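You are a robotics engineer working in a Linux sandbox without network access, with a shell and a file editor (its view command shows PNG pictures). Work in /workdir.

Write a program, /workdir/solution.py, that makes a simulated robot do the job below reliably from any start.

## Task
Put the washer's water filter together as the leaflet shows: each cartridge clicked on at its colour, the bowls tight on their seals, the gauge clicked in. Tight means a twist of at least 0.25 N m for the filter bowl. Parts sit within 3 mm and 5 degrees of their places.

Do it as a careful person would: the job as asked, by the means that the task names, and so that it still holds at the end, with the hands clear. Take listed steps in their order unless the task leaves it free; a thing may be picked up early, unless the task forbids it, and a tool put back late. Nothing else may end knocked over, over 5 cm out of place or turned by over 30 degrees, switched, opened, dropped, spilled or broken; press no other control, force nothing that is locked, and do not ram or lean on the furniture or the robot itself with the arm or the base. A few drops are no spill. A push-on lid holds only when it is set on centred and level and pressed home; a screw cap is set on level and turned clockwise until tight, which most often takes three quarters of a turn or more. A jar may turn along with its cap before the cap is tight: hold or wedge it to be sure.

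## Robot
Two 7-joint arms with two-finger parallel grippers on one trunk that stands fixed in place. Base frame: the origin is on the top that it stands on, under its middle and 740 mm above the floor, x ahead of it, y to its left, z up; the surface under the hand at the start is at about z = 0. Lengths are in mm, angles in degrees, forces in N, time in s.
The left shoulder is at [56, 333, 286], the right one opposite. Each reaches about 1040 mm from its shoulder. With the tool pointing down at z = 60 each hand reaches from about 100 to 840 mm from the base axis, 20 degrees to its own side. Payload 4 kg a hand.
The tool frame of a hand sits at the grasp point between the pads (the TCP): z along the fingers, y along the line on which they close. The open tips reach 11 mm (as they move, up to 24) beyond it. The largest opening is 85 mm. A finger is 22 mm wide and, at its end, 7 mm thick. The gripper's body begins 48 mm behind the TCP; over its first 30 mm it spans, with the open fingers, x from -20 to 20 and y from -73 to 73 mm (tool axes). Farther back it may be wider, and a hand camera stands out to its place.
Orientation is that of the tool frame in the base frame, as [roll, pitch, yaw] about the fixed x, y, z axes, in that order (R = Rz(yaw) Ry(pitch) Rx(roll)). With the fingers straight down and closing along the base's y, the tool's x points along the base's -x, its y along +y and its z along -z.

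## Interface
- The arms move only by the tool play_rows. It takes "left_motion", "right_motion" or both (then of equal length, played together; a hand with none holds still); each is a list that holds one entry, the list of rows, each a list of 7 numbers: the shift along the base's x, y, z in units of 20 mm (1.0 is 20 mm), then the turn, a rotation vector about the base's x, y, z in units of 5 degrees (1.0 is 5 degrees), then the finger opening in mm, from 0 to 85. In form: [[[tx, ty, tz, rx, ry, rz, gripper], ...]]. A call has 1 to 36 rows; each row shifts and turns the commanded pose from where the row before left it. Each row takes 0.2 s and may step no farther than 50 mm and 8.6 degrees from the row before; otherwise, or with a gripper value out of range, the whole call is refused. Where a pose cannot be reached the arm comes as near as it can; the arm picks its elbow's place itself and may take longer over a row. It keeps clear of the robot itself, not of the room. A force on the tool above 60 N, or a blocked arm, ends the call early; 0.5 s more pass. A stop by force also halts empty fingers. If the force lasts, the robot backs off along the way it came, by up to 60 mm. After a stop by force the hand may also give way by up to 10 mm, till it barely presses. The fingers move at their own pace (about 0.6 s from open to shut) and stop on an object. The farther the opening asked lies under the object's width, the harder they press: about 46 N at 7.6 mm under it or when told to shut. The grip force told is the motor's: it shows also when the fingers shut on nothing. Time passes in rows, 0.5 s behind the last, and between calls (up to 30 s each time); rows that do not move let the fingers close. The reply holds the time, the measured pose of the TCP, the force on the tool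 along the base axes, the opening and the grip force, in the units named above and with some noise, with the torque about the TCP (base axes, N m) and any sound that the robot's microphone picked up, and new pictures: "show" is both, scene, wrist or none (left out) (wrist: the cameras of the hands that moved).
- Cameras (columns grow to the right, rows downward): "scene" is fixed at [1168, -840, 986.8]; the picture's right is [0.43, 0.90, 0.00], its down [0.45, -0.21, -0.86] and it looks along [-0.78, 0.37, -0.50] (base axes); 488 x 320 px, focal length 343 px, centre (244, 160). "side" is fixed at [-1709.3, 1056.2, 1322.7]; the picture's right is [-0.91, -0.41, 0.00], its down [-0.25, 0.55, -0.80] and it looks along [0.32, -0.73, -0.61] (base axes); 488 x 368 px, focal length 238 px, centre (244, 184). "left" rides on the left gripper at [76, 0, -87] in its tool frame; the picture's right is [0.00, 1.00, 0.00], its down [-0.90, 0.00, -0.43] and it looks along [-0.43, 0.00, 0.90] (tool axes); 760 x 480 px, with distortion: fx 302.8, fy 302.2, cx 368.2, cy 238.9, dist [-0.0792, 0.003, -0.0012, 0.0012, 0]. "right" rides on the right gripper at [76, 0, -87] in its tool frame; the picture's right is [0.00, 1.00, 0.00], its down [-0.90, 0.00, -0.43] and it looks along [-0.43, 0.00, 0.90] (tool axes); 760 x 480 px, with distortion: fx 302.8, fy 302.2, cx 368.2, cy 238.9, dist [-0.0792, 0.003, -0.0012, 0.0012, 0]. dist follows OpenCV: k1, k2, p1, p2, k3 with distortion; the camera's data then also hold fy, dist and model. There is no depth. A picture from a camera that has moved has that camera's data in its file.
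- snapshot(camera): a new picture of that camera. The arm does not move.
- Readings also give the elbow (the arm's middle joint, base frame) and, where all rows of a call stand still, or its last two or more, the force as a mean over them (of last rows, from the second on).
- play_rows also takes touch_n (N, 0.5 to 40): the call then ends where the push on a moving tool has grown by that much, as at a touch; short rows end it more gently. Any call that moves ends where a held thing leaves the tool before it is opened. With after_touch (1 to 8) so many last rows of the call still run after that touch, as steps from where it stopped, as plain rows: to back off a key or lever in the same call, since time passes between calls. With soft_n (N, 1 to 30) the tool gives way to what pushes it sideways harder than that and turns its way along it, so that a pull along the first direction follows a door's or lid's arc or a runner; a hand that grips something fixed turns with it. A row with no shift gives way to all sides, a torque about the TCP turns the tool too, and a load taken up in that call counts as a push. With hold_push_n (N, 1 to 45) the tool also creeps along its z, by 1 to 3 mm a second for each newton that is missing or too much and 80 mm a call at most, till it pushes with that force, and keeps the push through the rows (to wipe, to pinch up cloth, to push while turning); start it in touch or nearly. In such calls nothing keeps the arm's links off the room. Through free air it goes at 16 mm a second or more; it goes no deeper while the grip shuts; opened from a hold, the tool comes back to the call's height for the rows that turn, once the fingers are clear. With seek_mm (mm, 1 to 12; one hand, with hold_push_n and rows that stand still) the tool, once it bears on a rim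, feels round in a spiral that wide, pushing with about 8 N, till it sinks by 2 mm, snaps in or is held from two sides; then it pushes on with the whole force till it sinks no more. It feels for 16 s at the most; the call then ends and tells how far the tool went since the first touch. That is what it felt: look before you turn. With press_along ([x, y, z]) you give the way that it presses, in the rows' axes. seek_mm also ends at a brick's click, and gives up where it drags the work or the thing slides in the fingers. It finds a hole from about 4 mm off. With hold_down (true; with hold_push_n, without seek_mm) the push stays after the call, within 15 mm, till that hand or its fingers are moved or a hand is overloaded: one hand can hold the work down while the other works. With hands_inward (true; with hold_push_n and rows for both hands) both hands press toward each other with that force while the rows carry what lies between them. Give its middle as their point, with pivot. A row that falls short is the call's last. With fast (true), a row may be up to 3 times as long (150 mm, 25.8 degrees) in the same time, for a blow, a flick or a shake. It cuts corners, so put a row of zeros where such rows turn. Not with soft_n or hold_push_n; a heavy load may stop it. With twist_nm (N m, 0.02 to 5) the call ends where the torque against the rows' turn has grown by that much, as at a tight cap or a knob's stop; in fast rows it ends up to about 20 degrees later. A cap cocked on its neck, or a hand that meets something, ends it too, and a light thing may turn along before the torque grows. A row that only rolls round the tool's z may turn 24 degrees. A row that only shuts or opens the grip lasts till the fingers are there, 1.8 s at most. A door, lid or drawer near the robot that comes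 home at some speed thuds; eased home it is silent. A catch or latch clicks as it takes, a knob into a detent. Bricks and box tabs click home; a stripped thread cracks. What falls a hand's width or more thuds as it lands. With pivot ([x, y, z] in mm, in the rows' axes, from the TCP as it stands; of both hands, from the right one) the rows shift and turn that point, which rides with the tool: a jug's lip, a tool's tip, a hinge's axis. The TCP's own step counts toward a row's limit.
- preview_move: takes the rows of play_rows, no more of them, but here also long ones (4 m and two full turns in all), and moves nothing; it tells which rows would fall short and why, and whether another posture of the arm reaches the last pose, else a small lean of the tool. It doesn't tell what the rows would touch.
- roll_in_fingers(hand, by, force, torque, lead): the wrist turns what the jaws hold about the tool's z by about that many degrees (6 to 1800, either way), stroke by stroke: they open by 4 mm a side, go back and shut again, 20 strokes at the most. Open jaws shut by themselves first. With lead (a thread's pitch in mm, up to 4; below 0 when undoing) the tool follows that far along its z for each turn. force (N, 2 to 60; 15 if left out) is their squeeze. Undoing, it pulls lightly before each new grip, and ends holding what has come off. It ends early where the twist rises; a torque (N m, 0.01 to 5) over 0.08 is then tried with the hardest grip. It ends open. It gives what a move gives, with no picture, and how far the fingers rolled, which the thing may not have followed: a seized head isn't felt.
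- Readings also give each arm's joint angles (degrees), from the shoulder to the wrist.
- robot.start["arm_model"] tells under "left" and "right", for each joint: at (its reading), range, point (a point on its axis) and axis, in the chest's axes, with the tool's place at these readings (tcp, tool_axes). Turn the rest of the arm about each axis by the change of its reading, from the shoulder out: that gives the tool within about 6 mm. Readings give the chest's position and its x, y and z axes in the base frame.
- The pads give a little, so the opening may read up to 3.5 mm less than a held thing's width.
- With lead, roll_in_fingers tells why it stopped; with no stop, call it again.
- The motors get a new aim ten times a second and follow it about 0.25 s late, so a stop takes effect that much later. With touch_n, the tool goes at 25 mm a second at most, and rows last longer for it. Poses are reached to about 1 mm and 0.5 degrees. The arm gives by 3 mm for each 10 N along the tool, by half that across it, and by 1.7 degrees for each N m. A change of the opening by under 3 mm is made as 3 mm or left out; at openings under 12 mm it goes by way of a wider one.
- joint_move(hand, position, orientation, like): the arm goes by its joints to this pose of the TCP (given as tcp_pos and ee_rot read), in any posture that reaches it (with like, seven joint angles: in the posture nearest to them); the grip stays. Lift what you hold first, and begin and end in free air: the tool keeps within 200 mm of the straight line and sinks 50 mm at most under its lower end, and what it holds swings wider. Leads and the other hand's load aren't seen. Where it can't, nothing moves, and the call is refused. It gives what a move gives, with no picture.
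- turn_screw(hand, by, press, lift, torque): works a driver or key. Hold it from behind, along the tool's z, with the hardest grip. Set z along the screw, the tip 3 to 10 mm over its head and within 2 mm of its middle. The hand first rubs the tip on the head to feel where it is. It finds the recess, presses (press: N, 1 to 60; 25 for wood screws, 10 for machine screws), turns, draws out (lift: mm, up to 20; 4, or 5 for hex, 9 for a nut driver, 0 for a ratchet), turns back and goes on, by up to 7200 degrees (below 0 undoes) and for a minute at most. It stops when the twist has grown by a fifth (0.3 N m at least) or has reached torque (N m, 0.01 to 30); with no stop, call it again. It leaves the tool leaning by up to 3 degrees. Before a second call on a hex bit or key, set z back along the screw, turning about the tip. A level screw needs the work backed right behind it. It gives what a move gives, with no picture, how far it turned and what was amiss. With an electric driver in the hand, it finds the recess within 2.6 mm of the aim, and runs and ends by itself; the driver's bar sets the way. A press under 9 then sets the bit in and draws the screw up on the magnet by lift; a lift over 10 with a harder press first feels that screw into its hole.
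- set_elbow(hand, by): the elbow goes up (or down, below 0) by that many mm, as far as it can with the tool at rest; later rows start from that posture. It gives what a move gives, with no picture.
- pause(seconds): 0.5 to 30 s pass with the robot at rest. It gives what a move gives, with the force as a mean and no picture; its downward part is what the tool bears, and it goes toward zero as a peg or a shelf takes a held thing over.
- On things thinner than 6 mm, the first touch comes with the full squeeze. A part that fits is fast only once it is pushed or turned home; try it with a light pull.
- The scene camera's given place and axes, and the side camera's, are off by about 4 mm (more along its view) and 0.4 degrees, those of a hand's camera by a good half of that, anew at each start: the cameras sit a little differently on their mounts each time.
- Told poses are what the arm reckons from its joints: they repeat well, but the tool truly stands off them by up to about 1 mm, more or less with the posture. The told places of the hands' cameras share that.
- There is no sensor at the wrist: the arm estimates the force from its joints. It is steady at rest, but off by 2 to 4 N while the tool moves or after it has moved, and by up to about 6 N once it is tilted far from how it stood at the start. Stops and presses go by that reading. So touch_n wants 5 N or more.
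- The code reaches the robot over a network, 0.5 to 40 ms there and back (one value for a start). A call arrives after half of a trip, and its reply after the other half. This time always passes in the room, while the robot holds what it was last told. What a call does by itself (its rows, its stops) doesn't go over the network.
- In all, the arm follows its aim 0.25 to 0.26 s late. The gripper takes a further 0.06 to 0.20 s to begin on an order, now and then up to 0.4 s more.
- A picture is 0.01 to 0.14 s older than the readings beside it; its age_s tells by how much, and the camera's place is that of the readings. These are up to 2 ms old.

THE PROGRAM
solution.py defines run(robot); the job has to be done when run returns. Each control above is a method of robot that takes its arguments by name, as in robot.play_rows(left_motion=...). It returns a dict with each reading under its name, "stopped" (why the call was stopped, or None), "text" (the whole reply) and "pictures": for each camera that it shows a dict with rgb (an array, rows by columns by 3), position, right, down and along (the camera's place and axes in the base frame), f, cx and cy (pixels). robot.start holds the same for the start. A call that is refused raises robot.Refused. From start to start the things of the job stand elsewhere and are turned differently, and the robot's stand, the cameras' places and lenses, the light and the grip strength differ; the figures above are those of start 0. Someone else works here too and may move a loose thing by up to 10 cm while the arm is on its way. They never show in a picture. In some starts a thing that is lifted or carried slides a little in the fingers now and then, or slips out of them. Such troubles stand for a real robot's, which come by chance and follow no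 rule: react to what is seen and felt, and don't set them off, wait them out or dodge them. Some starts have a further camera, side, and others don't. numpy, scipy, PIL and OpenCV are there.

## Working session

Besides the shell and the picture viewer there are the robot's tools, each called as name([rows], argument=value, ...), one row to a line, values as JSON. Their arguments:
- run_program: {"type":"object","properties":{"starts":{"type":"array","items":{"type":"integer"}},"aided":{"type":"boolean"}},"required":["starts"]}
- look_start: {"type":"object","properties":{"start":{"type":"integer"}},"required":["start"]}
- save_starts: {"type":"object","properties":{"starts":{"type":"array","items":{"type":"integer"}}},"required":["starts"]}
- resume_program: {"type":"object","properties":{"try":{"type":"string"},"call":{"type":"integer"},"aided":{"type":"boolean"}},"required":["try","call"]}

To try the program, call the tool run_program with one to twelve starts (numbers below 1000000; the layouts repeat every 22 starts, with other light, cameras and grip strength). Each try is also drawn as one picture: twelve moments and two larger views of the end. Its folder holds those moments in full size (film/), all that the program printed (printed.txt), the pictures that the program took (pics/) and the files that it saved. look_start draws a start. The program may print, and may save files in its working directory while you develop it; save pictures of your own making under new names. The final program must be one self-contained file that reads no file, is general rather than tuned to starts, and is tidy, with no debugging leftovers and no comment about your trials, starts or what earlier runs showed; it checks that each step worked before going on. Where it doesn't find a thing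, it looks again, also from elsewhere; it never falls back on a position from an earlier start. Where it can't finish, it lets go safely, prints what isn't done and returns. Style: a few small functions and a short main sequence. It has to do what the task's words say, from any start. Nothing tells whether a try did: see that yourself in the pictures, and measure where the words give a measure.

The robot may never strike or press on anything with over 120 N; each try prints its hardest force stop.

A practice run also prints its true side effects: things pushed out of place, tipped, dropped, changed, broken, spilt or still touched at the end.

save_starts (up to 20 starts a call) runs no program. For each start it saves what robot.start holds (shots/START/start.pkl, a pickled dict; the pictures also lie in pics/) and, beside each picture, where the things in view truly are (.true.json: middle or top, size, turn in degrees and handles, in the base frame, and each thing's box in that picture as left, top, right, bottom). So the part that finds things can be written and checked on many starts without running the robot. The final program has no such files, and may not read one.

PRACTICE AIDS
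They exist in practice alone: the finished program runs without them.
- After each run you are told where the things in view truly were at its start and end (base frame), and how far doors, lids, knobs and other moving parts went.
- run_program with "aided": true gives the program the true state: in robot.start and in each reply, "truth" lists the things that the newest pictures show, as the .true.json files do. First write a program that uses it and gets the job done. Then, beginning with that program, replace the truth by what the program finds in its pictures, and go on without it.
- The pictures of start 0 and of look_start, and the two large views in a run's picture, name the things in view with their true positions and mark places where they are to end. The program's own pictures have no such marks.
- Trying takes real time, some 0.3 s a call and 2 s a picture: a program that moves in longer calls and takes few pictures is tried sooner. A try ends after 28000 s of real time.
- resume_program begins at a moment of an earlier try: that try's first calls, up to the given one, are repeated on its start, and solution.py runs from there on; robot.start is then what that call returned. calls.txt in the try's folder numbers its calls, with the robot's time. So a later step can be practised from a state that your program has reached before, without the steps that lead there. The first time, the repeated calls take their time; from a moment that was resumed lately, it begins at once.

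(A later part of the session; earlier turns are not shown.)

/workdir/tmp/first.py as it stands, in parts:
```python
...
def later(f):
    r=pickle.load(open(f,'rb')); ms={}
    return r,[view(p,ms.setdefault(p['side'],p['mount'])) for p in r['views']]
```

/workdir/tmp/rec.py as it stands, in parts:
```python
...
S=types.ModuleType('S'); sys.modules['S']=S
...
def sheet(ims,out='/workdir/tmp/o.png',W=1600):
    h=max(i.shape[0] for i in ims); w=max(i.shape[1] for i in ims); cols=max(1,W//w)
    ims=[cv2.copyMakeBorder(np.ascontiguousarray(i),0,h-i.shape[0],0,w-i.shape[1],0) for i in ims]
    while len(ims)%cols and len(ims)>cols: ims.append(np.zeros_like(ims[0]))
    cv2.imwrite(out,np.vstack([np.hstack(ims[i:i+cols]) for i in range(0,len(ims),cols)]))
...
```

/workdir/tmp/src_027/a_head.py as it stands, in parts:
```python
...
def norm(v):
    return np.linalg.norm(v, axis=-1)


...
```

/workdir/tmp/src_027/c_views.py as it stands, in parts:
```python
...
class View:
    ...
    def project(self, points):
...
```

run_program(starts=[13,69,48,44])

```text
start 13: the program ran to its end; ended at 1228 s after 575 calls; force stops 0; side effects: none; picture: runs/028_start13/film.png
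truly, at the start (base frame, mm): filter head middle [229.0, -18.0, 30.0], turned -35.0 degrees; seal ring middle [235.0, 314.0, 19.0], turned -84.0 degrees; seal ring middle [242.0, 242.0, 19.0], turned -84.0 degrees; seal ring middle [250.0, 170.0, 19.0], turned -84.0 degrees; sediment cartridge middle [467.0, 189.0, 16.0], turned -38.0 degrees; filter bowl middle [394.0, -200.0, 27.0], turned 21.0 degrees; carbon cartridge middle [296.0, 310.0, 24.0], turned 153.0 degrees; filter bowl middle [354.0, -394.0, 35.0], turned -129.0 degrees; resin cartridge middle [300.0, 178.0, 24.0], turned 158.0 degrees; filter bowl middle [262.0, -386.0, 35.0], turned -2.0 degrees; pressure gauge middle [210.0, -244.0, 25.0], turned -128.0 degrees; filter leaflet middle [542.0, -71.0, 133.0], turned -91.0 degrees; seal board middle [287.0, 247.0, 9.0], turned -84.0 degrees
truly, at the end (base frame, mm): filter head middle [229.0, -19.0, 30.0], turned -36.0 degrees; seal ring middle [316.0, -44.0, 38.0], turned 12.0 degrees; seal ring middle [247.0, 5.0, 38.0], turned 37.0 degrees; seal ring middle [178.0, 55.0, 38.0], turned -146.0 degrees; sediment cartridge middle [178.0, 55.0, 75.0], turned -16.0 degrees; filter bowl middle [315.0, -45.0, 85.0], turned 39.0 degrees; carbon cartridge middle [247.0, 5.0, 75.0], turned -6.0 degrees; filter bowl middle [247.0, 5.0, 85.0], turned -22.0 degrees; resin cartridge middle [315.0, -45.0, 75.0], turned -16.0 degrees; filter bowl middle [178.0, 55.0, 85.0], turned 8.0 degrees; pressure gauge middle [168.0, -31.0, 30.0], turned 82.0 degrees; bowl board middle [288.0, -320.0, 11.0], turned -92.0 degrees; blue shorts middle [539.0, -399.0, 33.0], its own corners (two of the hem, then the upper outer ends) [[493.0, -389.0, 1.0], [502.0, -519.0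, 1.0], [607.0, -517.0, 6.0], [632.0, -369.0, 2.0]], the middle of its top edge [559.0, -475.0, 1.0], 18% lying open; iron middle [140.0, 770.0, 215.0], turned 70.0 degrees; seal board middle [287.0, 247.0, 9.0], turned -84.0 degrees
truly, parts that move: iron heat dial turns from 0 (shut) to 270 (open) degrees: 0 at the start, 0 to 0 on the way, 0 at the end
[164.9, -35.3, 167.6] F[1.5, -2.5, -1.0] Tz0.32 w38.1/38.3  
  #556 rows[-0.1, -0.3, -81.1]r0o0 touc7 l t1198 p[164.9, -35.2, 85.6] F[0.4, -3.1, 0.7] Tz0.47 w38.1/37.9  
  #557 snap left
   > held gauge m0.82 at[167.8 -30.   58.6] tilt0.2 in tool [ 1.4 -0.  27.6] [-0.27, -0.0, -0.96]
   > measure_head head m0.98 at[228.8 -18.3  30. ] tilt0.0 moved [-0.2  0.3 -0. ]
  #558 rows[-0.2, -0.1, 0.0]r0o0 l t1199 p[164.9, -35.2, 86.7] F[0.4, -3.1, 0.8] Tz0.48 w38.1/37.8  
  #559 rows[-0.2, -0.1, -1.1]r0o0 l t1200 p[164.4, -36.3, 84.8] F[-0.1, -3.0, 1.0] Tz0.35 w38.1/37.5  
  #560 rows[0.3, 1.0, 0.8]r0o0 l t1201 p[164.7, -34.6, 85.6] F[-0.1, -3.7, -0.7] Tz0.21 w38.1/37.6  
  #561 rows[-0.0, -0.7, -14.1]r0o0 touc7 l t1202 p[164.0, -35.6, 71.0] F[0.3, -1.8, -0.2] Tz0.3 w38.1/38.1  
  #562 rows[0.0, 0.0, 0.0]r0o0 hold8 l t1204 p[164.6, -36.0, 57.4] F[-1.4, -3.7, 7.8] Tz0.41 w38.1/37.3  
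  #563 rows[0.0, 0.0, 0.0]r0o48 l t1206 p[164.6, -35.8, 57.8] F[-0.3, -3.7, -0.6] Tz0.34 w48.5/0.1  
  #564 rows[-0.0, 0.0, 109.3]r0o48 l t1208 p[164.6, -34.9, 164.4] F[0.8, -1.9, -1.5] Tz0.12 w48.5/0.2  
== press_home t1208 gauge
== feel_top t1208 gauge
  #565 rows[0.0, 0.0, 0.0]r0o0 l t1209 p[164.3, -35.3, 163.7] F[0.7, -1.3, -1.2] Tz0.2 w0.0/29.3  
  #566 jm l t1211 p[167.4, -30.2, 180.4] F[-0.5, -1.0, -3.1] Tz0.23 w0.0/30.0 q[25, 61, -99, 109, 60, 88, -16] dq3 
  #567 snap left
   > measure_head head m0.98 at[228.7 -19.   30. ] tilt0.0 moved [-0.  -0.7 -0. ]
  #568 rows[0.2, -0.6, -70.3]r0o0 touc12 l t1215 p[167.8, -30.6, 109.4] F[1.3, -1.2, -1.0] Tz0.21 w0.0/30.0  
  #569 rows[-0.2, -0.2, -45.3]r0o0 touc7 l t1217 p[167.5, -31.2, 70.9] F[0.5, -2.0, 0.7] Tz0.36 w0.0/28.2   the force on the tool changed by as much as was asked; the 
  #570 rows[0.0, 0.0, 0.0]r0o0 hold45 l t1220 p[167.9, -31.3, 69.8] F[-0.2, 7.9, 43.9] Tz0.4 w0.0/28.3   heard: snap
  #571 rows[0.0, 0.0, 110.6]r0o0 l t1221 p[167.8, -30.3, 162.3] F[-0.2, -1.2, -0.9] Tz0.03 w0.0/30.0  
  #572 rows[0.1, -1.0, 18.1]r0o0 l t1222 p[168.1, -31.2, 180.3] F[1.5, -3.0, -2.3] Tz0.17 w0.0/30.1  
== withdraw t1222
== clear_hands t1222
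  #573 jm l t1224 p[372.7, 72.6, 192.8] F[-0.4, -2.3, -2.5] Tz0.25 w0.0/30.0 q[-6, 58, -93, 101, 57, 88, -15] dq0 
  #574 jm l t1226 p[492.4, 289.9, 209.0] F[-0.1, -2.8, -0.8] Tz0.07 w0.0/29.5 q[-38, 55, -89, 94, 54, 88, -15] dq1 
  #575 jm l t1228 p[467.9, 556.2, 229.7] F[2.1, -3.3, -1.8] Tz0.09 w0.0/29.5 q[-70, 52, -85, 87, 52, 87, -15] dq1 
== clear_hands t1228
The filter is assembled.
END t 1228.3

start 69: the program ran to its end; ended at 1451 s after 585 calls; force stops 0; side effects: none; picture: runs/028_start69/film.png
truly, at the start (base frame, mm): filter head middle [269.0, -25.0, 30.0], turned -13.0 degrees; seal ring middle [257.0, 332.0, 19.0], turned -86.0 degrees; seal ring middle [262.0, 260.0, 19.0], turned -86.0 degrees; seal ring middle [268.0, 188.0, 19.0], turned -86.0 degrees; sediment cartridge middle [352.0, 267.0, 47.0], turned -86.0 degrees; filter bowl middle [368.0, -272.0, 53.0], turned -105.0 degrees; carbon cartridge middle [375.0, 330.0, 24.0], turned 49.0 degrees; filter bowl middle [343.0, -397.0, 35.0], turned -176.0 degrees; resin cartridge middle [373.0, 136.0, 21.0], turned -158.0 degrees; filter bowl middle [255.0, -344.0, 53.0], turned -105.0 degrees; pressure gauge middle [196.0, -313.0, 17.0], turned 78.0 degrees; filter leaflet middle [554.0, 33.0, 133.0], turned -93.0 degrees; seal board middle [307.0, 264.0, 9.0], turned -86.0 degrees; bowl board middle [311.0, -308.0, 11.0], turned -105.0 degrees; blue shorts middle [539.0, -399.0, 33.0], its own corners (two of the hem, then the upper outer ends) [[493.0, -389.0, 1.0], [502.0, -519.0, 1.0], [607.0, -517.0, 6.0], [632.0, -369.0, 2.0]], the middle of its top edge [559.0, -475.0, 1.0], 18% lying open
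truly, at the end (base frame, mm): filter head middle [270.0, -25.0, 30.0], turned -13.0 degrees; seal ring middle [257.0, 332.0, 19.0], turned -86.0 degrees; seal ring middle [192.0, 23.0, 49.0], turned 162.0 degrees; seal ring middle [224.0, 1.0, 46.0], turned 97.0 degrees; sediment cartridge middle [352.0, 267.0, 47.0], turned -86.0 degrees; filter bowl middle [368.0, -272.0, 53.0], turned -105.0 degrees; carbon cartridge middle [375.0, 330.0, 24.0], turned 49.0 degrees; filter bowl middle [343.0, -397.0, 35.0], turned -176.0 degrees; resin cartridge middle [373.0, 136.0, 21.0], turned -158.0 degrees; filter bowl middle [255.0, -344.0, 53.0], turned -105.0 degrees; pressure gauge middle [196.0, -313.0, 17.0], turned 78.0 degrees; seal board middle [307.0, 264.0, 9.0], turned -86.0 degrees; blue shorts middle [539.0, -399.0, 33.0], its own corners (two of the hem, then the upper outer ends) [[493.0, -389.0, 1.0], [502.0, -519.0, 1.0], [607.0, -517.0, 6.0], [632.0, -369.0, 2.0]], the middle of its top edge [559.0, -475.0, 1.0], 18% lying open; bowl board middle [311.0, -308.0, 11.0], turned -105.0 degrees; filter leaflet middle [554.0, 33.0, 133.0], turned -93.0 degrees
truly, parts that move: iron heat dial turns from 0 (shut) to 270 (open) degrees: 0 at the start, 0 to 0 on the way, 0 at the end
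0. ]
   > RING 10 17 []
== nudge_ring t1415 ring
  #566 rows[0.0, 0.0, 0.0]r0o0 l t1417 p[192.1, 23.8, 200.0] F[-1.5, 1.7, 0.1] Tz0.07 w0.0/34.9  
  #567 jm l t1418 p[155.4, 49.0, 172.0] F[0.0, 0.9, 0.6] Tz0.18 w0.0/34.6 q[120, 14, 59, 126, -16, 48, -81] dq3 
  #568 rows[-0.2, -0.0, -95.4]r0o0 touc12 l t1422 p[155.2, 49.0, 75.9] F[-0.4, 1.1, 0.0] Tz0.24 w0.0/34.4  
  #569 rows[0.0, -0.0, 0.7]r0o0 l t1423 p[155.2, 49.4, 77.0] F[-1.2, 1.2, -0.5] Tz0.14 w0.0/34.4  
  #570 rows[0.0, -0.4, -15.4]r0o0 touc5 l t1424 p[155.5, 48.3, 62.2] F[-0.6, 1.3, -0.6] Tz0.28 w0.0/34.4  
  #571 rows[11.2, -7.4, -0.6]r0o0 touc5 l t1427 p[163.2, 43.4, 61.9] F[-1.7, 1.2, -0.3] Tz0.11 w0.0/34.7   the force on the tool changed by as much as was asked; the 
  #572 rows[-3.3, 2.3, 0.0]r0o0 l t1428 p[159.7, 45.6, 62.1] F[0.4, 1.3, 0.0] Tz0.08 w0.0/34.4  
  #573 rows[0.0, 0.0, 109.9]r0o0 l t1430 p[159.7, 46.0, 171.8] F[-0.8, 2.6, 0.4] Tz0.09 w0.0/34.7  
  #574 rows[0.0, 0.0, 0.0]r0o14 l t1431 p[159.8, 46.0, 171.7] F[-1.0, 2.6, 0.6] Tz0.11 w14.0/0.1  
  #575 jm l t1432 p[192.6, 23.4, 200.1] F[-0.6, 2.5, 1.1] Tz0.21 w14.0/0.2 q[113, 16, 58, 117, -16, 55, -77] dq1 
  #576 snap left
   > measure_head head m0.90 at[268.6 -24.4  30. ] tilt0.0 moved [-0.1 -0.2 -0. ]
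   > RING 9 18 []
== nudge_ring t1432 ring
  #577 rows[0.0, 0.0, 0.0]r0o0 l t1433 p[192.5, 23.4, 200.1] F[-0.8, 2.5, 1.1] Tz0.21 w0.0/34.6  
  #578 jm l t1435 p[153.1, 46.0, 171.1] F[-1.0, 1.0, 1.3] Tz0.22 w0.0/34.1 q[120, 14, 58, 125, -16, 48, -66] dq3 
  #579 rows[-0.1, -0.6, -94.5]r0o0 touc12 l t1439 p[153.1, 45.0, 77.1] F[-0.3, 1.8, 0.5] Tz0.22 w0.0/34.3  
  #580 rows[-0.1, 0.4, -15.5]r0o0 touc5 l t1440 p[153.1, 44.8, 62.0] F[-0.2, 1.1, -0.1] Tz0.36 w0.0/34.6  
  #581 rows[12.1, -6.4, -0.4]r0o0 touc5 l t1443 p[160.3, 40.5, 61.6] F[-1.5, 2.6, 0.9] Tz0.06 w0.0/34.5   the force on the tool changed by as much as was asked; the 
  #582 rows[-3.5, 2.0, 0.0]r0o0 l t1444 p[157.1, 42.4, 61.7] F[0.2, 1.3, -0.1] Tz0.1 w0.0/34.9  
  #583 rows[0.0, 0.0, 109.4]r0o0 l t1446 p[157.2, 42.4, 170.9] F[-1.1, 0.8, 0.4] Tz0.09 w0.0/34.8  
Setback: the ring is not on its seat
== withdraw t1446
== clear_hands t1446
  #584 jm l t1448 p[377.4, 153.5, 186.3] F[-0.8, -0.1, -0.1] Tz0.19 w0.0/34.9 q[77, 31, 71, 111, -32, 65, -50] dq2 
  #585 jm l t1451 p[494.3, 404.1, 210.2] F[-1.1, 0.9, 0.5] Tz-0.02 w0.0/34.4 q[37, 47, 86, 98, -47, 82, -34] dq2 
== clear_hands t1451
Not done: ring, ring, ring, sediment, carbon, resin, bowl, bowl, bowl, gauge
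END t 1450.6

start 48: the program ran to its end; ended at 1427 s after 656 calls; force stops 0; side effects: none; picture: runs/028_start48/film.png
truly, at the start (base frame, mm): filter head middle [260.0, -1.0, 30.0], turned -27.0 degrees; seal ring middle [267.0, 338.0, 19.0], turned -98.0 degrees; seal ring middle [257.0, 267.0, 19.0], turned -98.0 degrees; seal ring middle [246.0, 196.0, 19.0], turned -98.0 degrees; sediment cartridge middle [468.0, 192.0, 16.0], turned 161.0 degrees; filter bowl middle [376.0, -236.0, 35.0], turned 54.0 degrees; carbon cartridge middle [396.0, 314.0, 24.0], turned 79.0 degrees; filter bowl middle [416.0, -342.0, 27.0], turned -7.0 degrees; resin cartridge middle [313.0, 176.0, 24.0], turned 97.0 degrees; filter bowl middle [203.0, -359.0, 35.0], turned 33.0 degrees; pressure gauge middle [235.0, -228.0, 25.0], turned 25.0 degrees; filter leaflet middle [576.0, -19.0, 133.0], turned -91.0 degrees; bowl board middle [285.0, -315.0, 11.0], turned -90.0 degrees; seal board middle [301.0, 261.0, 9.0], turned -98.0 degrees
truly, at the end (base frame, mm): filter head middle [260.0, -2.0, 30.0], turned -28.0 degrees; seal ring middle [350.0, -15.0, 38.0], turned 5.0 degrees; seal ring middle [275.0, 25.0, 38.0], turned 99.0 degrees; seal ring middle [198.0, 64.0, 38.0], turned -149.0 degrees; sediment cartridge middle [199.0, 64.0, 75.0], turned 92.0 degrees; filter bowl middle [350.0, -15.0, 85.0], turned -56.0 degrees; carbon cartridge middle [274.0, 24.0, 75.0], turned 160.0 degrees; filter bowl middle [274.0, 24.0, 85.0], turned -109.0 degrees; resin cartridge middle [350.0, -15.0, 75.0], turned 143.0 degrees; filter bowl middle [199.0, 64.0, 85.0], turned -7.0 degrees; pressure gauge middle [202.0, -22.0, 30.0], turned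 -141.0 degrees; blue shorts middle [538.0, -399.0, 33.0], its own corners (two of the hem, then the upper outer ends) [[493.0, -389.0, 1.0], [502.0, -519.0, 1.0], [607.0, -517.0, 6.0], [632.0, -369.0, 2.0]], the middle of its top edge [559.0, -475.0, 1.0], 18% lying open; seal board middle [301.0, 261.0, 9.0], turned -98.0 degrees; bowl board middle [285.0, -315.0, 11.0], turned -90.0 degrees; filter leaflet middle [576.0, -19.0, 133.0], turned -91.0 degrees
truly, parts that move: iron heat dial turns from 0 (shut) to 270 (open) degrees: 0 at the start, 0 to 0 on the way, 0 at the end
3]r0o0 l t1393 p[199.9, -26.4, 167.7] F[1.5, -0.8, -1.0] Tz0.1 w38.1/46.7  
  #637 rows[-0.8, -0.3, -81.3]r0o0 touc7 l t1397 p[199.1, -26.5, 85.9] F[1.8, 0.5, 0.7] Tz0.19 w38.1/46.2  
  #638 snap left
   > held gauge m0.89 at[201.1 -22.8  59. ] tilt0.3 in tool [ 2.8  0.  27.1] [-0.26, 0.0, -0.97]
   > measure_head head m0.96 at[259.2  -1.8  30. ] tilt0.0 moved [-0.7  0.5  0. ]
  #639 rows[-0.8, 0.4, 0.0]r0o0 l t1398 p[199.1, -26.4, 85.6] F[2.2, -0.2, -0.3] Tz0.2 w38.1/46.8  
  #640 rows[-0.8, 0.3, 0.3]r0o0 l t1399 p[197.9, -25.9, 86.4] F[1.6, -0.5, -1.2] Tz0.15 w38.1/46.3  
  #641 rows[0.4, -0.2, -15.0]r0o0 touc7 l t1400 p[197.8, -26.9, 72.1] F[1.4, -0.9, -0.5] Tz0.1 w38.1/46.4  
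  #642 rows[0.0, 0.0, 0.0]r0o0 hold8 l t1403 p[198.7, -27.2, 57.5] F[2.5, -0.3, 8.5] Tz0.23 w38.1/46.4  
  #643 rows[0.0, 0.0, 0.0]r0o48 l t1405 p[198.7, -27.0, 57.5] F[1.9, -0.8, 1.4] Tz0.24 w48.3/0.1  
  #644 rows[-0.0, 0.0, 110.1]r0o48 l t1406 p[197.8, -26.9, 164.7] F[0.6, -0.6, -0.8] Tz0.16 w48.3/0.0  
== press_home t1406 gauge
== feel_top t1406 gauge
  #645 rows[0.0, 0.0, 0.0]r0o0 l t1408 p[198.0, -25.8, 164.5] F[0.2, 0.3, 0.5] Tz0.14 w0.0/36.5  
  #646 jm l t1409 p[200.4, -22.6, 180.5] F[-0.2, 0.0, -1.4] Tz0.16 w0.0/35.9 q[68, 18, 0, 110, 0, 52, 52] dq0 
  #647 snap left
   > measure_head head m0.90 at[259.6  -1.9  30. ] tilt0.0 moved [ 0.5 -0.2  0. ]
  #648 rows[0.4, 0.2, -70.4]r0o0 touc12 l t1413 p[200.5, -22.5, 109.8] F[1.1, -0.9, 2.1] Tz0.11 w0.0/36.4  
  #649 rows[0.3, 0.1, -45.7]r0o0 touc7 l t1415 p[200.3, -22.6, 70.8] F[1.2, -0.6, 3.3] Tz0.13 w0.0/36.8   the force on the tool changed by as much as was asked; the 
  #650 rows[0.0, 0.0, 0.0]r0o0 hold45 l t1417 p[200.8, -22.7, 69.7] F[-2.3, 9.3, 45.5] Tz0.12 w0.0/37.1   heard: snap
  #651 rows[0.0, 0.0, 110.8]r0o0 l t1419 p[200.5, -22.1, 163.9] F[0.6, -1.2, -1.2] Tz-0.01 w0.0/36.9  
  #652 rows[0.3, -0.6, 16.6]r0o0 l t1420 p[201.4, -23.0, 180.4] F[-0.1, -0.2, -1.6] Tz-0.08 w0.0/36.5  
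== withdraw t1420
== clear_hands t1420
  #653 jm l t1421 p[295.2, -41.9, 197.6] F[0.3, -0.7, -0.2] Tz0.04 w0.0/35.8 q[65, 22, 6, 101, 3, 54, 53] dq0 
  #654 jm l t1423 p[381.0, 49.3, 173.0] F[-0.4, -0.5, 0.0] Tz0.14 w0.0/36.0 q[58, 28, 26, 98, -14, 61, 53] dq3 
  #655 jm l t1424 p[465.5, 131.1, 179.3] F[0.1, -1.2, -0.8] Tz0.05 w0.0/36.3 q[52, 34, 48, 96, -33, 68, 54] dq3 
  #656 jm l t1427 p[493.8, 403.5, 210.8] F[0.1, -0.3, 0.2] Tz0.09 w0.0/36.5 q[37, 46, 85, 98, -46, 81, 55] dq3 
== clear_hands t1427
The filter is assembled.
END t 1427.0

start 44: the program ran to its end; ended at 1397 s after 603 calls; force stops 0; side effects: none; picture: runs/028_start44/film.png
truly, at the start (base frame, mm): filter head middle [197.0, -90.0, 30.0], turned -55.0 degrees; seal ring middle [254.0, 263.0, 19.0], turned -91.0 degrees; seal ring middle [253.0, 191.0, 19.0], turned -91.0 degrees; seal ring middle [253.0, 119.0, 19.0], turned -91.0 degrees; sediment cartridge middle [377.0, 186.0, 24.0], turned 144.0 degrees; filter bowl middle [302.0, -308.0, 35.0], turned 163.0 degrees; carbon cartridge middle [395.0, 331.0, 16.0], turned 86.0 degrees; filter bowl middle [314.0, -429.0, 35.0], turned 26.0 degrees; resin cartridge middle [343.0, 122.0, 47.0], turned -91.0 degrees; filter bowl middle [228.0, -398.0, 35.0], turned -113.0 degrees; pressure gauge middle [210.0, -285.0, 25.0], turned 88.0 degrees; filter leaflet middle [562.0, 6.0, 133.0], turned -92.0 degrees; seal board middle [298.0, 191.0, 9.0], turned -91.0 degrees; bowl board middle [280.0, -370.0, 11.0], turned -89.0 degrees; blue shorts middle [539.0, -449.0, 33.0], its own corners (two of the hem, then the upper outer ends) [[493.0, -439.0, 1.0], [502.0, -569.0, 1.0], [607.0, -567.0, 6.0], [632.0, -419.0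, 2.0]], the middle of its top edge [559.0, -525.0, 1.0], 18% lying open
truly, at the end (base frame, mm): filter head middle [195.0, -86.0, 30.0], turned -54.0 degrees; seal ring middle [270.0, -136.0, 38.0], turned -14.0 degrees; seal ring middle [219.0, -67.0, 38.0], turned -29.0 degrees; seal ring middle [170.0, 0.0, 38.0], turned 9.0 degrees; sediment cartridge middle [169.0, 1.0, 75.0], turned -179.0 degrees; filter bowl middle [270.0, -137.0, 85.0], turned -124.0 degrees; carbon cartridge middle [220.0, -68.0, 76.0], turned -53.0 degrees; filter bowl middle [169.0, 1.0, 85.0], turned -19.0 degrees; resin cartridge middle [270.0, -137.0, 75.0], turned -104.0 degrees; filter bowl middle [220.0, -68.0, 85.0], turned -23.0 degrees; pressure gauge middle [134.0, -78.0, 30.0], turned 28.0 degrees; bowl board middle [280.0, -370.0, 11.0], turned -89.0 degrees; seal board middle [298.0, 191.0, 9.0], turned -91.0 degrees; blue shorts middle [539.0, -449.0, 33.0], its own corners (two of the hem, then the upper outer ends) [[493.0, -439.0, 1.0], [502.0, -569.0, 1.0], [607.0, -567.0, 6.0], [632.0, -419.0, 2.0]], the middle of its top edge [559.0, -525.0, 1.0], 18% lying open; filter leaflet middle [562.0, 6.0, 133.0], turned -92.0 degrees
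truly, parts that move: iron heat dial turns from 0 (shut) to 270 (open) degrees: 0 at the start, 0 to 0 on the way, 0 at the end
easure_head head m0.93 at[195.1 -86.2  30. ] tilt0.0 moved [0.  0.1 0. ]
  #584 rows[-0.5, 0.4, 0.0]r0o0 l t1364 p[132.2, -78.4, 168.6] F[-0.6, 0.0, -1.2] Tz0.14 w38.0/43.0  
  #585 rows[0.9, -0.5, 0.2]r0o0 l t1365 p[132.9, -79.3, 169.2] F[-0.8, -0.5, -2.0] Tz0.05 w38.0/42.8  
  #586 rows[0.2, 0.4, -81.4]r0o0 touc7 l t1369 p[133.5, -79.0, 87.1] F[-1.2, 2.0, -0.1] Tz0.05 w38.0/42.9  
  #587 snap left
   > held gauge m0.88 at[133.8 -78.9  58.8] tilt0.4 in tool [-0.  -0.  28.3] [-0.0, 0.0, -1.0]
   > measure_head head m0.93 at[195.5 -86.1  30. ] tilt0.0 moved [0.4 0.2 0. ]
  #588 rows[0.0, 0.1, 0.0]r0o0 l t1370 p[133.3, -78.9, 87.1] F[-1.1, 2.5, -0.4] Tz-0.01 w38.0/42.8  
  #589 rows[0.2, 0.0, -14.3]r0o0 touc7 l t1371 p[133.4, -79.5, 73.0] F[-0.4, 0.5, 0.0] Tz0.07 w38.0/42.9  
  #590 rows[0.0, 0.0, 0.0]r0o0 hold8 l t1373 p[133.2, -79.1, 58.9] F[-3.6, 2.0, 7.2] Tz-0.01 w38.0/42.6  
  #591 rows[0.0, 0.0, 0.0]r0o48 l t1376 p[133.1, -79.0, 59.3] F[-0.3, 0.7, -0.2] Tz-0.03 w48.4/0.0  
  #592 rows[-0.0, 0.0, 109.5]r0o48 l t1377 p[134.0, -78.9, 165.3] F[-0.5, -0.7, -2.2] Tz0.0 w48.4/0.1  
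== press_home t1377 gauge
== feel_top t1377 gauge
  #593 rows[0.0, 0.0, 0.0]r0o0 l t1379 p[133.9, -78.7, 164.9] F[-0.3, -0.6, -2.3] Tz0.01 w0.0/32.6  
  #594 jm l t1380 p[134.0, -78.7, 180.4] F[0.3, -0.2, -0.1] Tz-0.01 w0.0/33.4 q[78, 23, -3, 103, 1, 54, 69] dq2 
  #595 snap left
   > measure_head head m0.92 at[195.6 -86.7  30. ] tilt0.0 moved [ 0.1 -0.7  0. ]
  #596 rows[-0.2, -0.7, -70.3]r0o0 touc12 l t1383 p[133.8, -79.2, 110.1] F[-0.2, 0.7, 1.2] Tz0.01 w0.0/33.2  
  #597 rows[-0.0, -0.2, -46.0]r0o0 touc7 l t1386 p[133.5, -79.8, 71.1] F[1.0, 0.9, 0.5] Tz-0.04 w0.0/33.1   the force on the tool changed by as much as was asked; the 
  #598 rows[0.0, 0.0, 0.0]r0o0 hold45 l t1388 p[133.3, -79.8, 69.8] F[-1.4, 12.6, 44.8] Tz0.12 w0.0/33.0   heard: snap
  #599 rows[0.0, 0.0, 110.6]r0o0 l t1389 p[133.2, -79.5, 160.0] F[0.6, 0.4, -0.6] Tz0.11 w0.0/33.2  
  #600 rows[0.1, -0.3, 20.4]r0o0 l t1390 p[133.2, -79.5, 180.9] F[-0.8, -1.1, -3.4] Tz-0.03 w0.0/33.5  
== withdraw t1390
== clear_hands t1390
  #601 jm l t1392 p[181.5, -47.1, 215.4] F[-0.3, 0.9, -0.8] Tz-0.12 w0.0/33.6 q[75, 21, 3, 99, 0, 65, 70] dq2 
  #602 jm l t1394 p[389.0, 143.2, 167.8] F[-0.8, -2.3, -1.1] Tz-0.13 w0.0/33.6 q[54, 34, 42, 98, -23, 74, 62] dq4 
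  #603 jm l t1397 p[493.8, 404.3, 210.9] F[-0.6, -0.6, -2.7] Tz-0.02 w0.0/33.6 q[37, 46, 84, 97, -46, 81, 55] dq4 
== clear_hands t1397
The filter is assembled.
END t 1396.6
```

```bash
cd /workdir; python3 tmp/sum.py 028 | cut -c1-260; grep -E "^==|RING|Setback|> held|> ring|heard" runs/028_start69/printed.txt | cut -c1-170 | head -60
```

```text
## 028_start13

  t103 ring r c4 o16 t0 
  t179 ring r c2 o16 t0 
  t213 ring r c4 o16 t0 
  t252 carbon r c8 o46 t45 seek[0.8,-0.8,-9.7] snap 
  t322 sediment l c11 o46 t60 seek[2.4,-0.2,-7.9] snap 
  t409 resin r c11 o46 t35 seek[0.7,0.9,-8.4] snap 
  t474 bowl l c11 o68 t38 
  Setback: the bowl is not where it was 
  t606 bowl l c16 o68 t45 tw0.70 
  t795 bowl l c16 o68 t60 tw0.37 tw0.46 
  t978 bowl r c12 o68 t25 tw0.18 tw1.16 
  t1158 gauge l c6 o52 t15 snap 
  The filter is assembled. 
  END t 1228.3
## 028_start44

  t118 ring r c4 o16 t0 
  t184 ring r c3 o16 t0 
  t240 ring r c5 o16 t0 
  t295 resin l c5 o46 t0 seek[0.4,1.5,-8.5] snap 
  t360 sediment l c11 o46 t45 thud 
  Setback: the sediment slipped out of the fingers look_at_ends 
  t545 carbon l c6 o46 t25 (m0.46) seekS[-0.1,-1.3,-14.3] 
  t617 sediment r c11 o46 t45 seek[-0.7,2.2,-8.8] snap 
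  t693 bowl r c12 o68 t35 (m0.15) seek?[-2.8,5.2,-0.1] HEAD+5@screw_tight tw0.25 tw0.40 
  t884 bowl r c18 o68 t60 
  Setback: the bowl is not where it was 
  t1000 bowl r c17 o68 t47 seek[-0.7,-4.2,-9.2] tw0.41 
  t1187 bowl l c22 o68 t29 (m0.17) tw0.52 
  t1343 gauge l c4 o52 t0 snap 
  The filter is assembled. 
  END t 1396.6
## 028_start48

  t103 ring r c4 o16 t0 
  t180 ring r c2 o16 t0 
  Setback: the fingers missed the ring 
  Setback: stopped in row 3 (right hand): the held thing left the tool; the commanded pose is now the measured one 
  t317 ring r c4 o16 t0 
  t405 ring r c4 o16 t0 look_at_ends 
  t448 resin r c10 o46 t45 seek[-1.0,1.5,-8.9] snap 
  t524 carbon r c15 o46 t35 seekS[-1.2,1.1,-14.5] 
  t593 sediment r c5 o85 t15 put_down REF REF 
  t635 sediment l c12 o46 t45 seekS[0.7,0.0,-14.1] 
  t717 bowl r c12 o68 t60 tw0.45 
  t864 bowl l c18 o68 t35 
  Setback: the bowl is not where it was 
  t985 bowl r c24 o68 t61 tw0.33 tw0.32 tw0.33 tw1.14 
  t1192 bowl r c9 o68 t33 tw0.70 
  t1359 gauge l c5 o52 t15 snap 
  The filter is assembled. 
  END t 1427.0
## 028_start69

  t119 ring r c4 o16 t0 
  Setback: the ring slipped out of the fingers 
  Setback: stopped in row 1 (right hand): the held thing left the tool; the commanded pose is now the measured one 
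  t299 ring r c4 o16 t0 nudge_ring nudge_ring nudge_ring nudge_ring 
  Setback: the ring is not on its seat nudge_ring nudge_ring nudge_ring nudge_ring 
  Setback: the ring is not on its seat nudge_ring nudge_ring nudge_ring nudge_ring 
  Setback: the ring is not on its seat nudge_ring nudge_ring nudge_ring nudge_ring 
  Setback: the ring is not on its seat nudge_ring nudge_ring nudge_ring nudge_ring 
  Setback: the ring is not on its seat nudge_ring nudge_ring nudge_ring nudge_ring 
  Setback: the ring is not on its seat 
  Not done: ring, ring, ring, sediment, carbon, resin, bowl, bowl, bowl, gauge 
  END t 1450.6
== clear_hands t0
== survey 101s [-632.  560.] [-0.1  1.  -0. ] 
   > ring m1.00 at[267.6 188.   18.7] tilt0.0 
   > ring m1.00 at[256.7 331.2  18.5] tilt0.0 
   > ring m1.00 at[262.1 259.6  18.7] tilt0.0 
== pick_up t119 ring right cost4 open16 tilt0 place[280.4 166.   40.7]
   > held ring m1.00 at[269.  186.3 128.1] tilt0.3 in tool [  1.1 -23.2  21.7] [0.0, -0.0, -1.0]
== set_on t179 ring
   > held ring m1.00 at[193.3  22.9 177.1] tilt1.2 in tool [  0.5 -23.3  21.7] [0.02, -0.01, -1.0]
   > held ring m1.00 at[193.   21.6  71.9] tilt1.1 in tool [  0.6 -23.3  21.6] [0.01, -0.02, -1.0]
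Setback: the ring slipped out of the fingers
== clear_hands t193
Setback: stopped in row 1 (right hand): the held thing left the tool; the commanded pose is now the measured one
== clear_hands t193
== survey 62s [-632.  560.] [-0.1  1.  -0. ] 
   > ring m0.99 at[262.2 259.3  18.8] tilt0.0 
   > ring m0.99 at[256.8 331.   18.4] tilt0.0 
   > ring m0.85 at[220.8   0.3  46.9] tilt17.8 
== pick_up t299 ring right cost4 open16 tilt0 place[255.6 234.6  40.8]
   > held ring m1.00 at[263.  259.9 129.3] tilt3.0 in tool [-0.9 24.7 22.2] [0.04, -0.02, -1.0]
== set_on t366 ring
   > held ring m0.98 at[195.1  20.9 177.5] tilt1.4 in tool [-0.6 25.2 22.3] [0.02, -0.01, -1.0]
   > held ring m0.94 at[194.1  22.4  71.6] tilt3.0 in tool [ 0.2 25.1 20.8] [-0.02, 0.01, -1.0]
   > RING 11 14 []
== nudge_ring t385 ring
   > RING 12 22 []
== nudge_ring t403 ring
   > RING 11 20 []
== nudge_ring t419 ring
   > RING 11 20 []
== nudge_ring t435 ring
Setback: the ring is not on its seat
== clear_hands t448
== survey 42s [-632.  560.] [-0.1  1.  -0. ] 
   > ring m1.00 at[256.8 331.2  18.5] tilt0.0 
   > ring m0.83 at[220.6   0.7  46.7] tilt17.1 
   > RING 12 15 []
== nudge_ring t584 ring
   > RING 11 15 []
== nudge_ring t603 ring
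   > RING 11 15 []
== nudge_ring t621 ring
   > RING 11 15 []
== nudge_ring t640 ring
Setback: the ring is not on its seat
== clear_hands t654
== survey 48s [-632.  560.] [-0.1  1.  -0. ] 
   > ring m0.99 at[256.9 331.4  18.2] tilt0.0 
   > ring m0.83 at[222.    0.7  46.5] tilt18.4 
   > RING 6 29 []
== nudge_ring t787 ring
   > RING 6 26 []
== nudge_ring t803 ring
   > RING 5 27 []
== nudge_ring t819 ring
   > RING 5 28 []
== nudge_ring t835 ring
Setback: the ring is not on its seat
== clear_hands t849
== survey 49s [-632.  560.] [-0.1  1.  -0. ] 
```

```bash
cd /workdir && f=runs/028_start69/printed.txt; m=$(grep -n "slipped out" $f | head -1 | cut -d: -f1); sed -n "$((m-17)),$((m+8))p" $f | cut -c1-200; echo; f=runs/028_start48/printed.txt;  m=$(grep -n "missed the ring" $f | head -1 | cut -d: -f1); sed -n "$((m-8)),$((m+6))p" $f | cut -c1-200; ls runs/028_start69/*.pkl | head -20
```

```text
  #55 rows[0.0, 0.0, 0.0]r0o0 r t178 p[280.6, 165.8, 42.5] F[1.3, -0.2, 2.6] Tz0.09 w6.0/41.1  
  #56 rows[0.0, 0.0, 107.5]r0o0 r t179 p[279.6, 165.7, 149.8] F[2.2, 0.8, 1.0] Tz-0.05 w6.0/40.7  
  #57 snap right
   > held ring m1.00 at[269.  186.3 128.1] tilt0.3 in tool [  1.1 -23.2  21.7] [0.0, -0.0, -1.0]
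== set_on t179 ring
  #58 jm r t185 p[210.9, 38.2, 198.8] F[3.9, 0.8, 0.5] Tz0.09 w6.0/41.2 q[35, 25, -44, 104, 20, 59, 45] dq0 
  #59 snap right
   > held ring m1.00 at[193.3  22.9 177.1] tilt1.2 in tool [  0.5 -23.3  21.7] [0.02, -0.01, -1.0]
   > measure_head head m0.93 at[269.9 -24.9  30. ] tilt0.0 moved [ 0.5 -0.3  0. ]
  #60 rows[0.5, -0.6, 0.0]r1o0 r t186 p[211.6, 37.1, 199.9] F[2.7, 0.7, -0.3] Tz0.08 w6.0/40.9  
  #61 rows[-0.2, 0.5, -1.1]r0o0 r t186 p[210.7, 38.1, 197.9] F[1.9, 0.6, -0.8] Tz0.1 w6.0/41.0  
  #62 rows[0.7, -0.5, 0.9]r0o0 r t187 p[211.8, 37.2, 198.9] F[1.6, 0.7, 0.6] Tz0.07 w6.0/41.4  
  #63 rows[-0.4, 0.4, -106.0]r0o0 touc7 r t192 p[211.2, 36.7, 93.1] F[2.8, -2.3, 2.6] Tz0.12 w6.0/40.7  
  #64 snap right
   > held ring m1.00 at[193.   21.6  71.9] tilt1.1 in tool [  0.6 -23.3  21.6] [0.01, -0.02, -1.0]
   > measure_head head m0.79 at[270.2 -24.9  30. ] tilt0.0 moved [0.4 0.  0. ]
  #65 rows[0.7, 1.4, 0.0]r1o0 r t193 p[212.5, 38.2, 93.4] F[2.7, -0.5, 2.4] Tz0.08 w0.0/34.4  
Setback: the ring slipped out of the fingers
== clear_hands t193
  #66 rows[0.0, 0.0, 105.4]r0o0 r t193 p[212.6, 38.2, 100.0] F[2.0, -0.8, 0.7] Tz-0.11 w0.0/34.2   the held thing left the tool; the commanded pose is now the
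Setback: stopped in row 1 (right hand): the held thing left the tool; the commanded pose is now the measured one
== clear_hands t193
  #67 rows[0.0, 0.0, 98.8]r0o0 r t195 p[212.4, 38.1, 199.1] F[1.0, 0.0, 1.2] Tz0.05 w0.0/34.4  
  #68 jm r t197 p[390.5, -162.7, 235.2] F[2.9, 0.7, 1.3] Tz0.09 w0.0/34.4 q[10, 16, -24, 103, 10, 65, 29] dq1 
  #69 jm r t199 p[399.9, -399.3, 289.9] F[1.8, 0.9, -0.2] Tz0.04 w0.0/34.3 q[-14, 7, -2, 102, 0, 70, 12] dq2 
  #70 jm l t202 p[362.7, 422.7, 229.9] F[-0.5, 1.0, 1.0] Tz0.14 w85.2/0.0 q[-78, 25, -63, 108, 6, 66, -106] dq3 

   > find_again resin m0.98 at[313.5 177.6  23.9] tilt90.0 moved [ 1.   0.4 -0. ]
   > find_again ring m1.00 at[257.3 266.4  19.4] tilt0.0 moved [ 1.4 -1.5 -0. ]
  #71 rows[1.5, -1.3, -49.6]r0o16 touc12 r t186 p[270.0, 244.3, 101.3] F[-1.5, -1.4, 3.2] Tz0.3 w16.6/0.0  
  #72 snap right
   > find_again ring m1.00 at[257.5 266.3  19.4] tilt0.0 moved [ 0.2 -0.1 -0. ]
  #73 rows[0.2, -0.0, -9.9]r0o16 touc12 r t187 p[270.4, 244.4, 91.3] F[-1.4, 0.2, 2.2] Tz0.24 w16.6/0.1  
  #74 rows[-0.2, -0.1, -49.9]r0o16 touc5 r t189 p[270.2, 244.3, 42.0] F[-2.5, -0.1, 2.6] Tz0.03 w16.6/0.2  
  #75 rows[0.0, 0.0, 0.0]r0o0 r t191 p[270.4, 245.1, 44.0] F[-1.3, -1.4, 5.7] Tz0.14 w0.0/36.5  
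Setback: the fingers missed the ring
== clear_hands t191
  #76 rows[0.0, 0.0, 107.0]r0o0 r t192 p[270.1, 244.3, 90.6] F[-0.5, -0.6, 2.1] Tz0.18 w0.0/37.8   the held thing left the tool; the commanded pose is now the
Setback: stopped in row 3 (right hand): the held thing left the tool; the commanded pose is now the measured one
== clear_hands t192
  #77 rows[0.0, 0.0, 60.4]r0o0 r t193 p[269.4, 244.1, 151.1] F[-2.1, -0.9, -1.6] Tz0.0 w0.0/38.3  
  #78 jm r t196 p[473.7, -76.5, 232.1] F[-4.0, -0.1, 0.5] Tz0.25 w0.0/37.6 q[23, 31, -15, 80, 10, 74, -20] dq0 
runs/028_start69/rec_0057_held.pkl
runs/028_start69/rec_0059_held.pkl
runs/028_start69/rec_0064_held.pkl
runs/028_start69/rec_0110_survey.pkl
runs/028_start69/rec_0130_held.pkl
runs/028_start69/rec_0132_held.pkl
runs/028_start69/rec_0135_held.pkl
runs/028_start69/rec_0220_survey.pkl
runs/028_start69/rec_0301_survey.pkl
runs/028_start69/rec_0385_survey.pkl
runs/028_start69/rec_0460_survey.pkl
runs/028_start69/rec_0540_survey.pkl
```

```bash
cd /workdir/tmp && cat > v1.py <<'E'
from first import *
r,views=later(sys.argv[1]); c=np.array(eval(sys.argv[2]),float); R=float(sys.argv[3]) if len(sys.argv)>3 else 70
ims=[]
for v in views:
    p=v.project(c[None])[0]; s=R*v.lens['f']/S.norm(c-v.eye)
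    if not(40<p[0]<720 and 40<p[1]<440): continue
    M=np.array([[s/130,0,p[0]-s],[0,s/130,p[1]-s]])
    ims.append(cv2.warpAffine(v.lens['rgb'],M,(260,260),flags=cv2.INTER_CUBIC|cv2.WARP_INVERSE_MAP)[::-1,::-1,::-1])
sheet(ims)
E
python3 v1.py ../runs/028_start69/rec_0110_survey.pkl "[215,5,45]"; cp o.png o1.png; python3 v1.py ../runs/028_start69/rec_0220_survey.pkl "[215,5,45]"; python3 -c "
import cv2,numpy as np
a,b=cv2.imread('o1.png'),cv2.imread('o.png'); W=max(a.shape[1],b.shape[1])
cv2.imwrite('o.png',np.vstack([cv2.copyMakeBorder(i,0,6,0,W-i.shape[1],0) for i in (a,b)]))"
```

```text
(no output)
```

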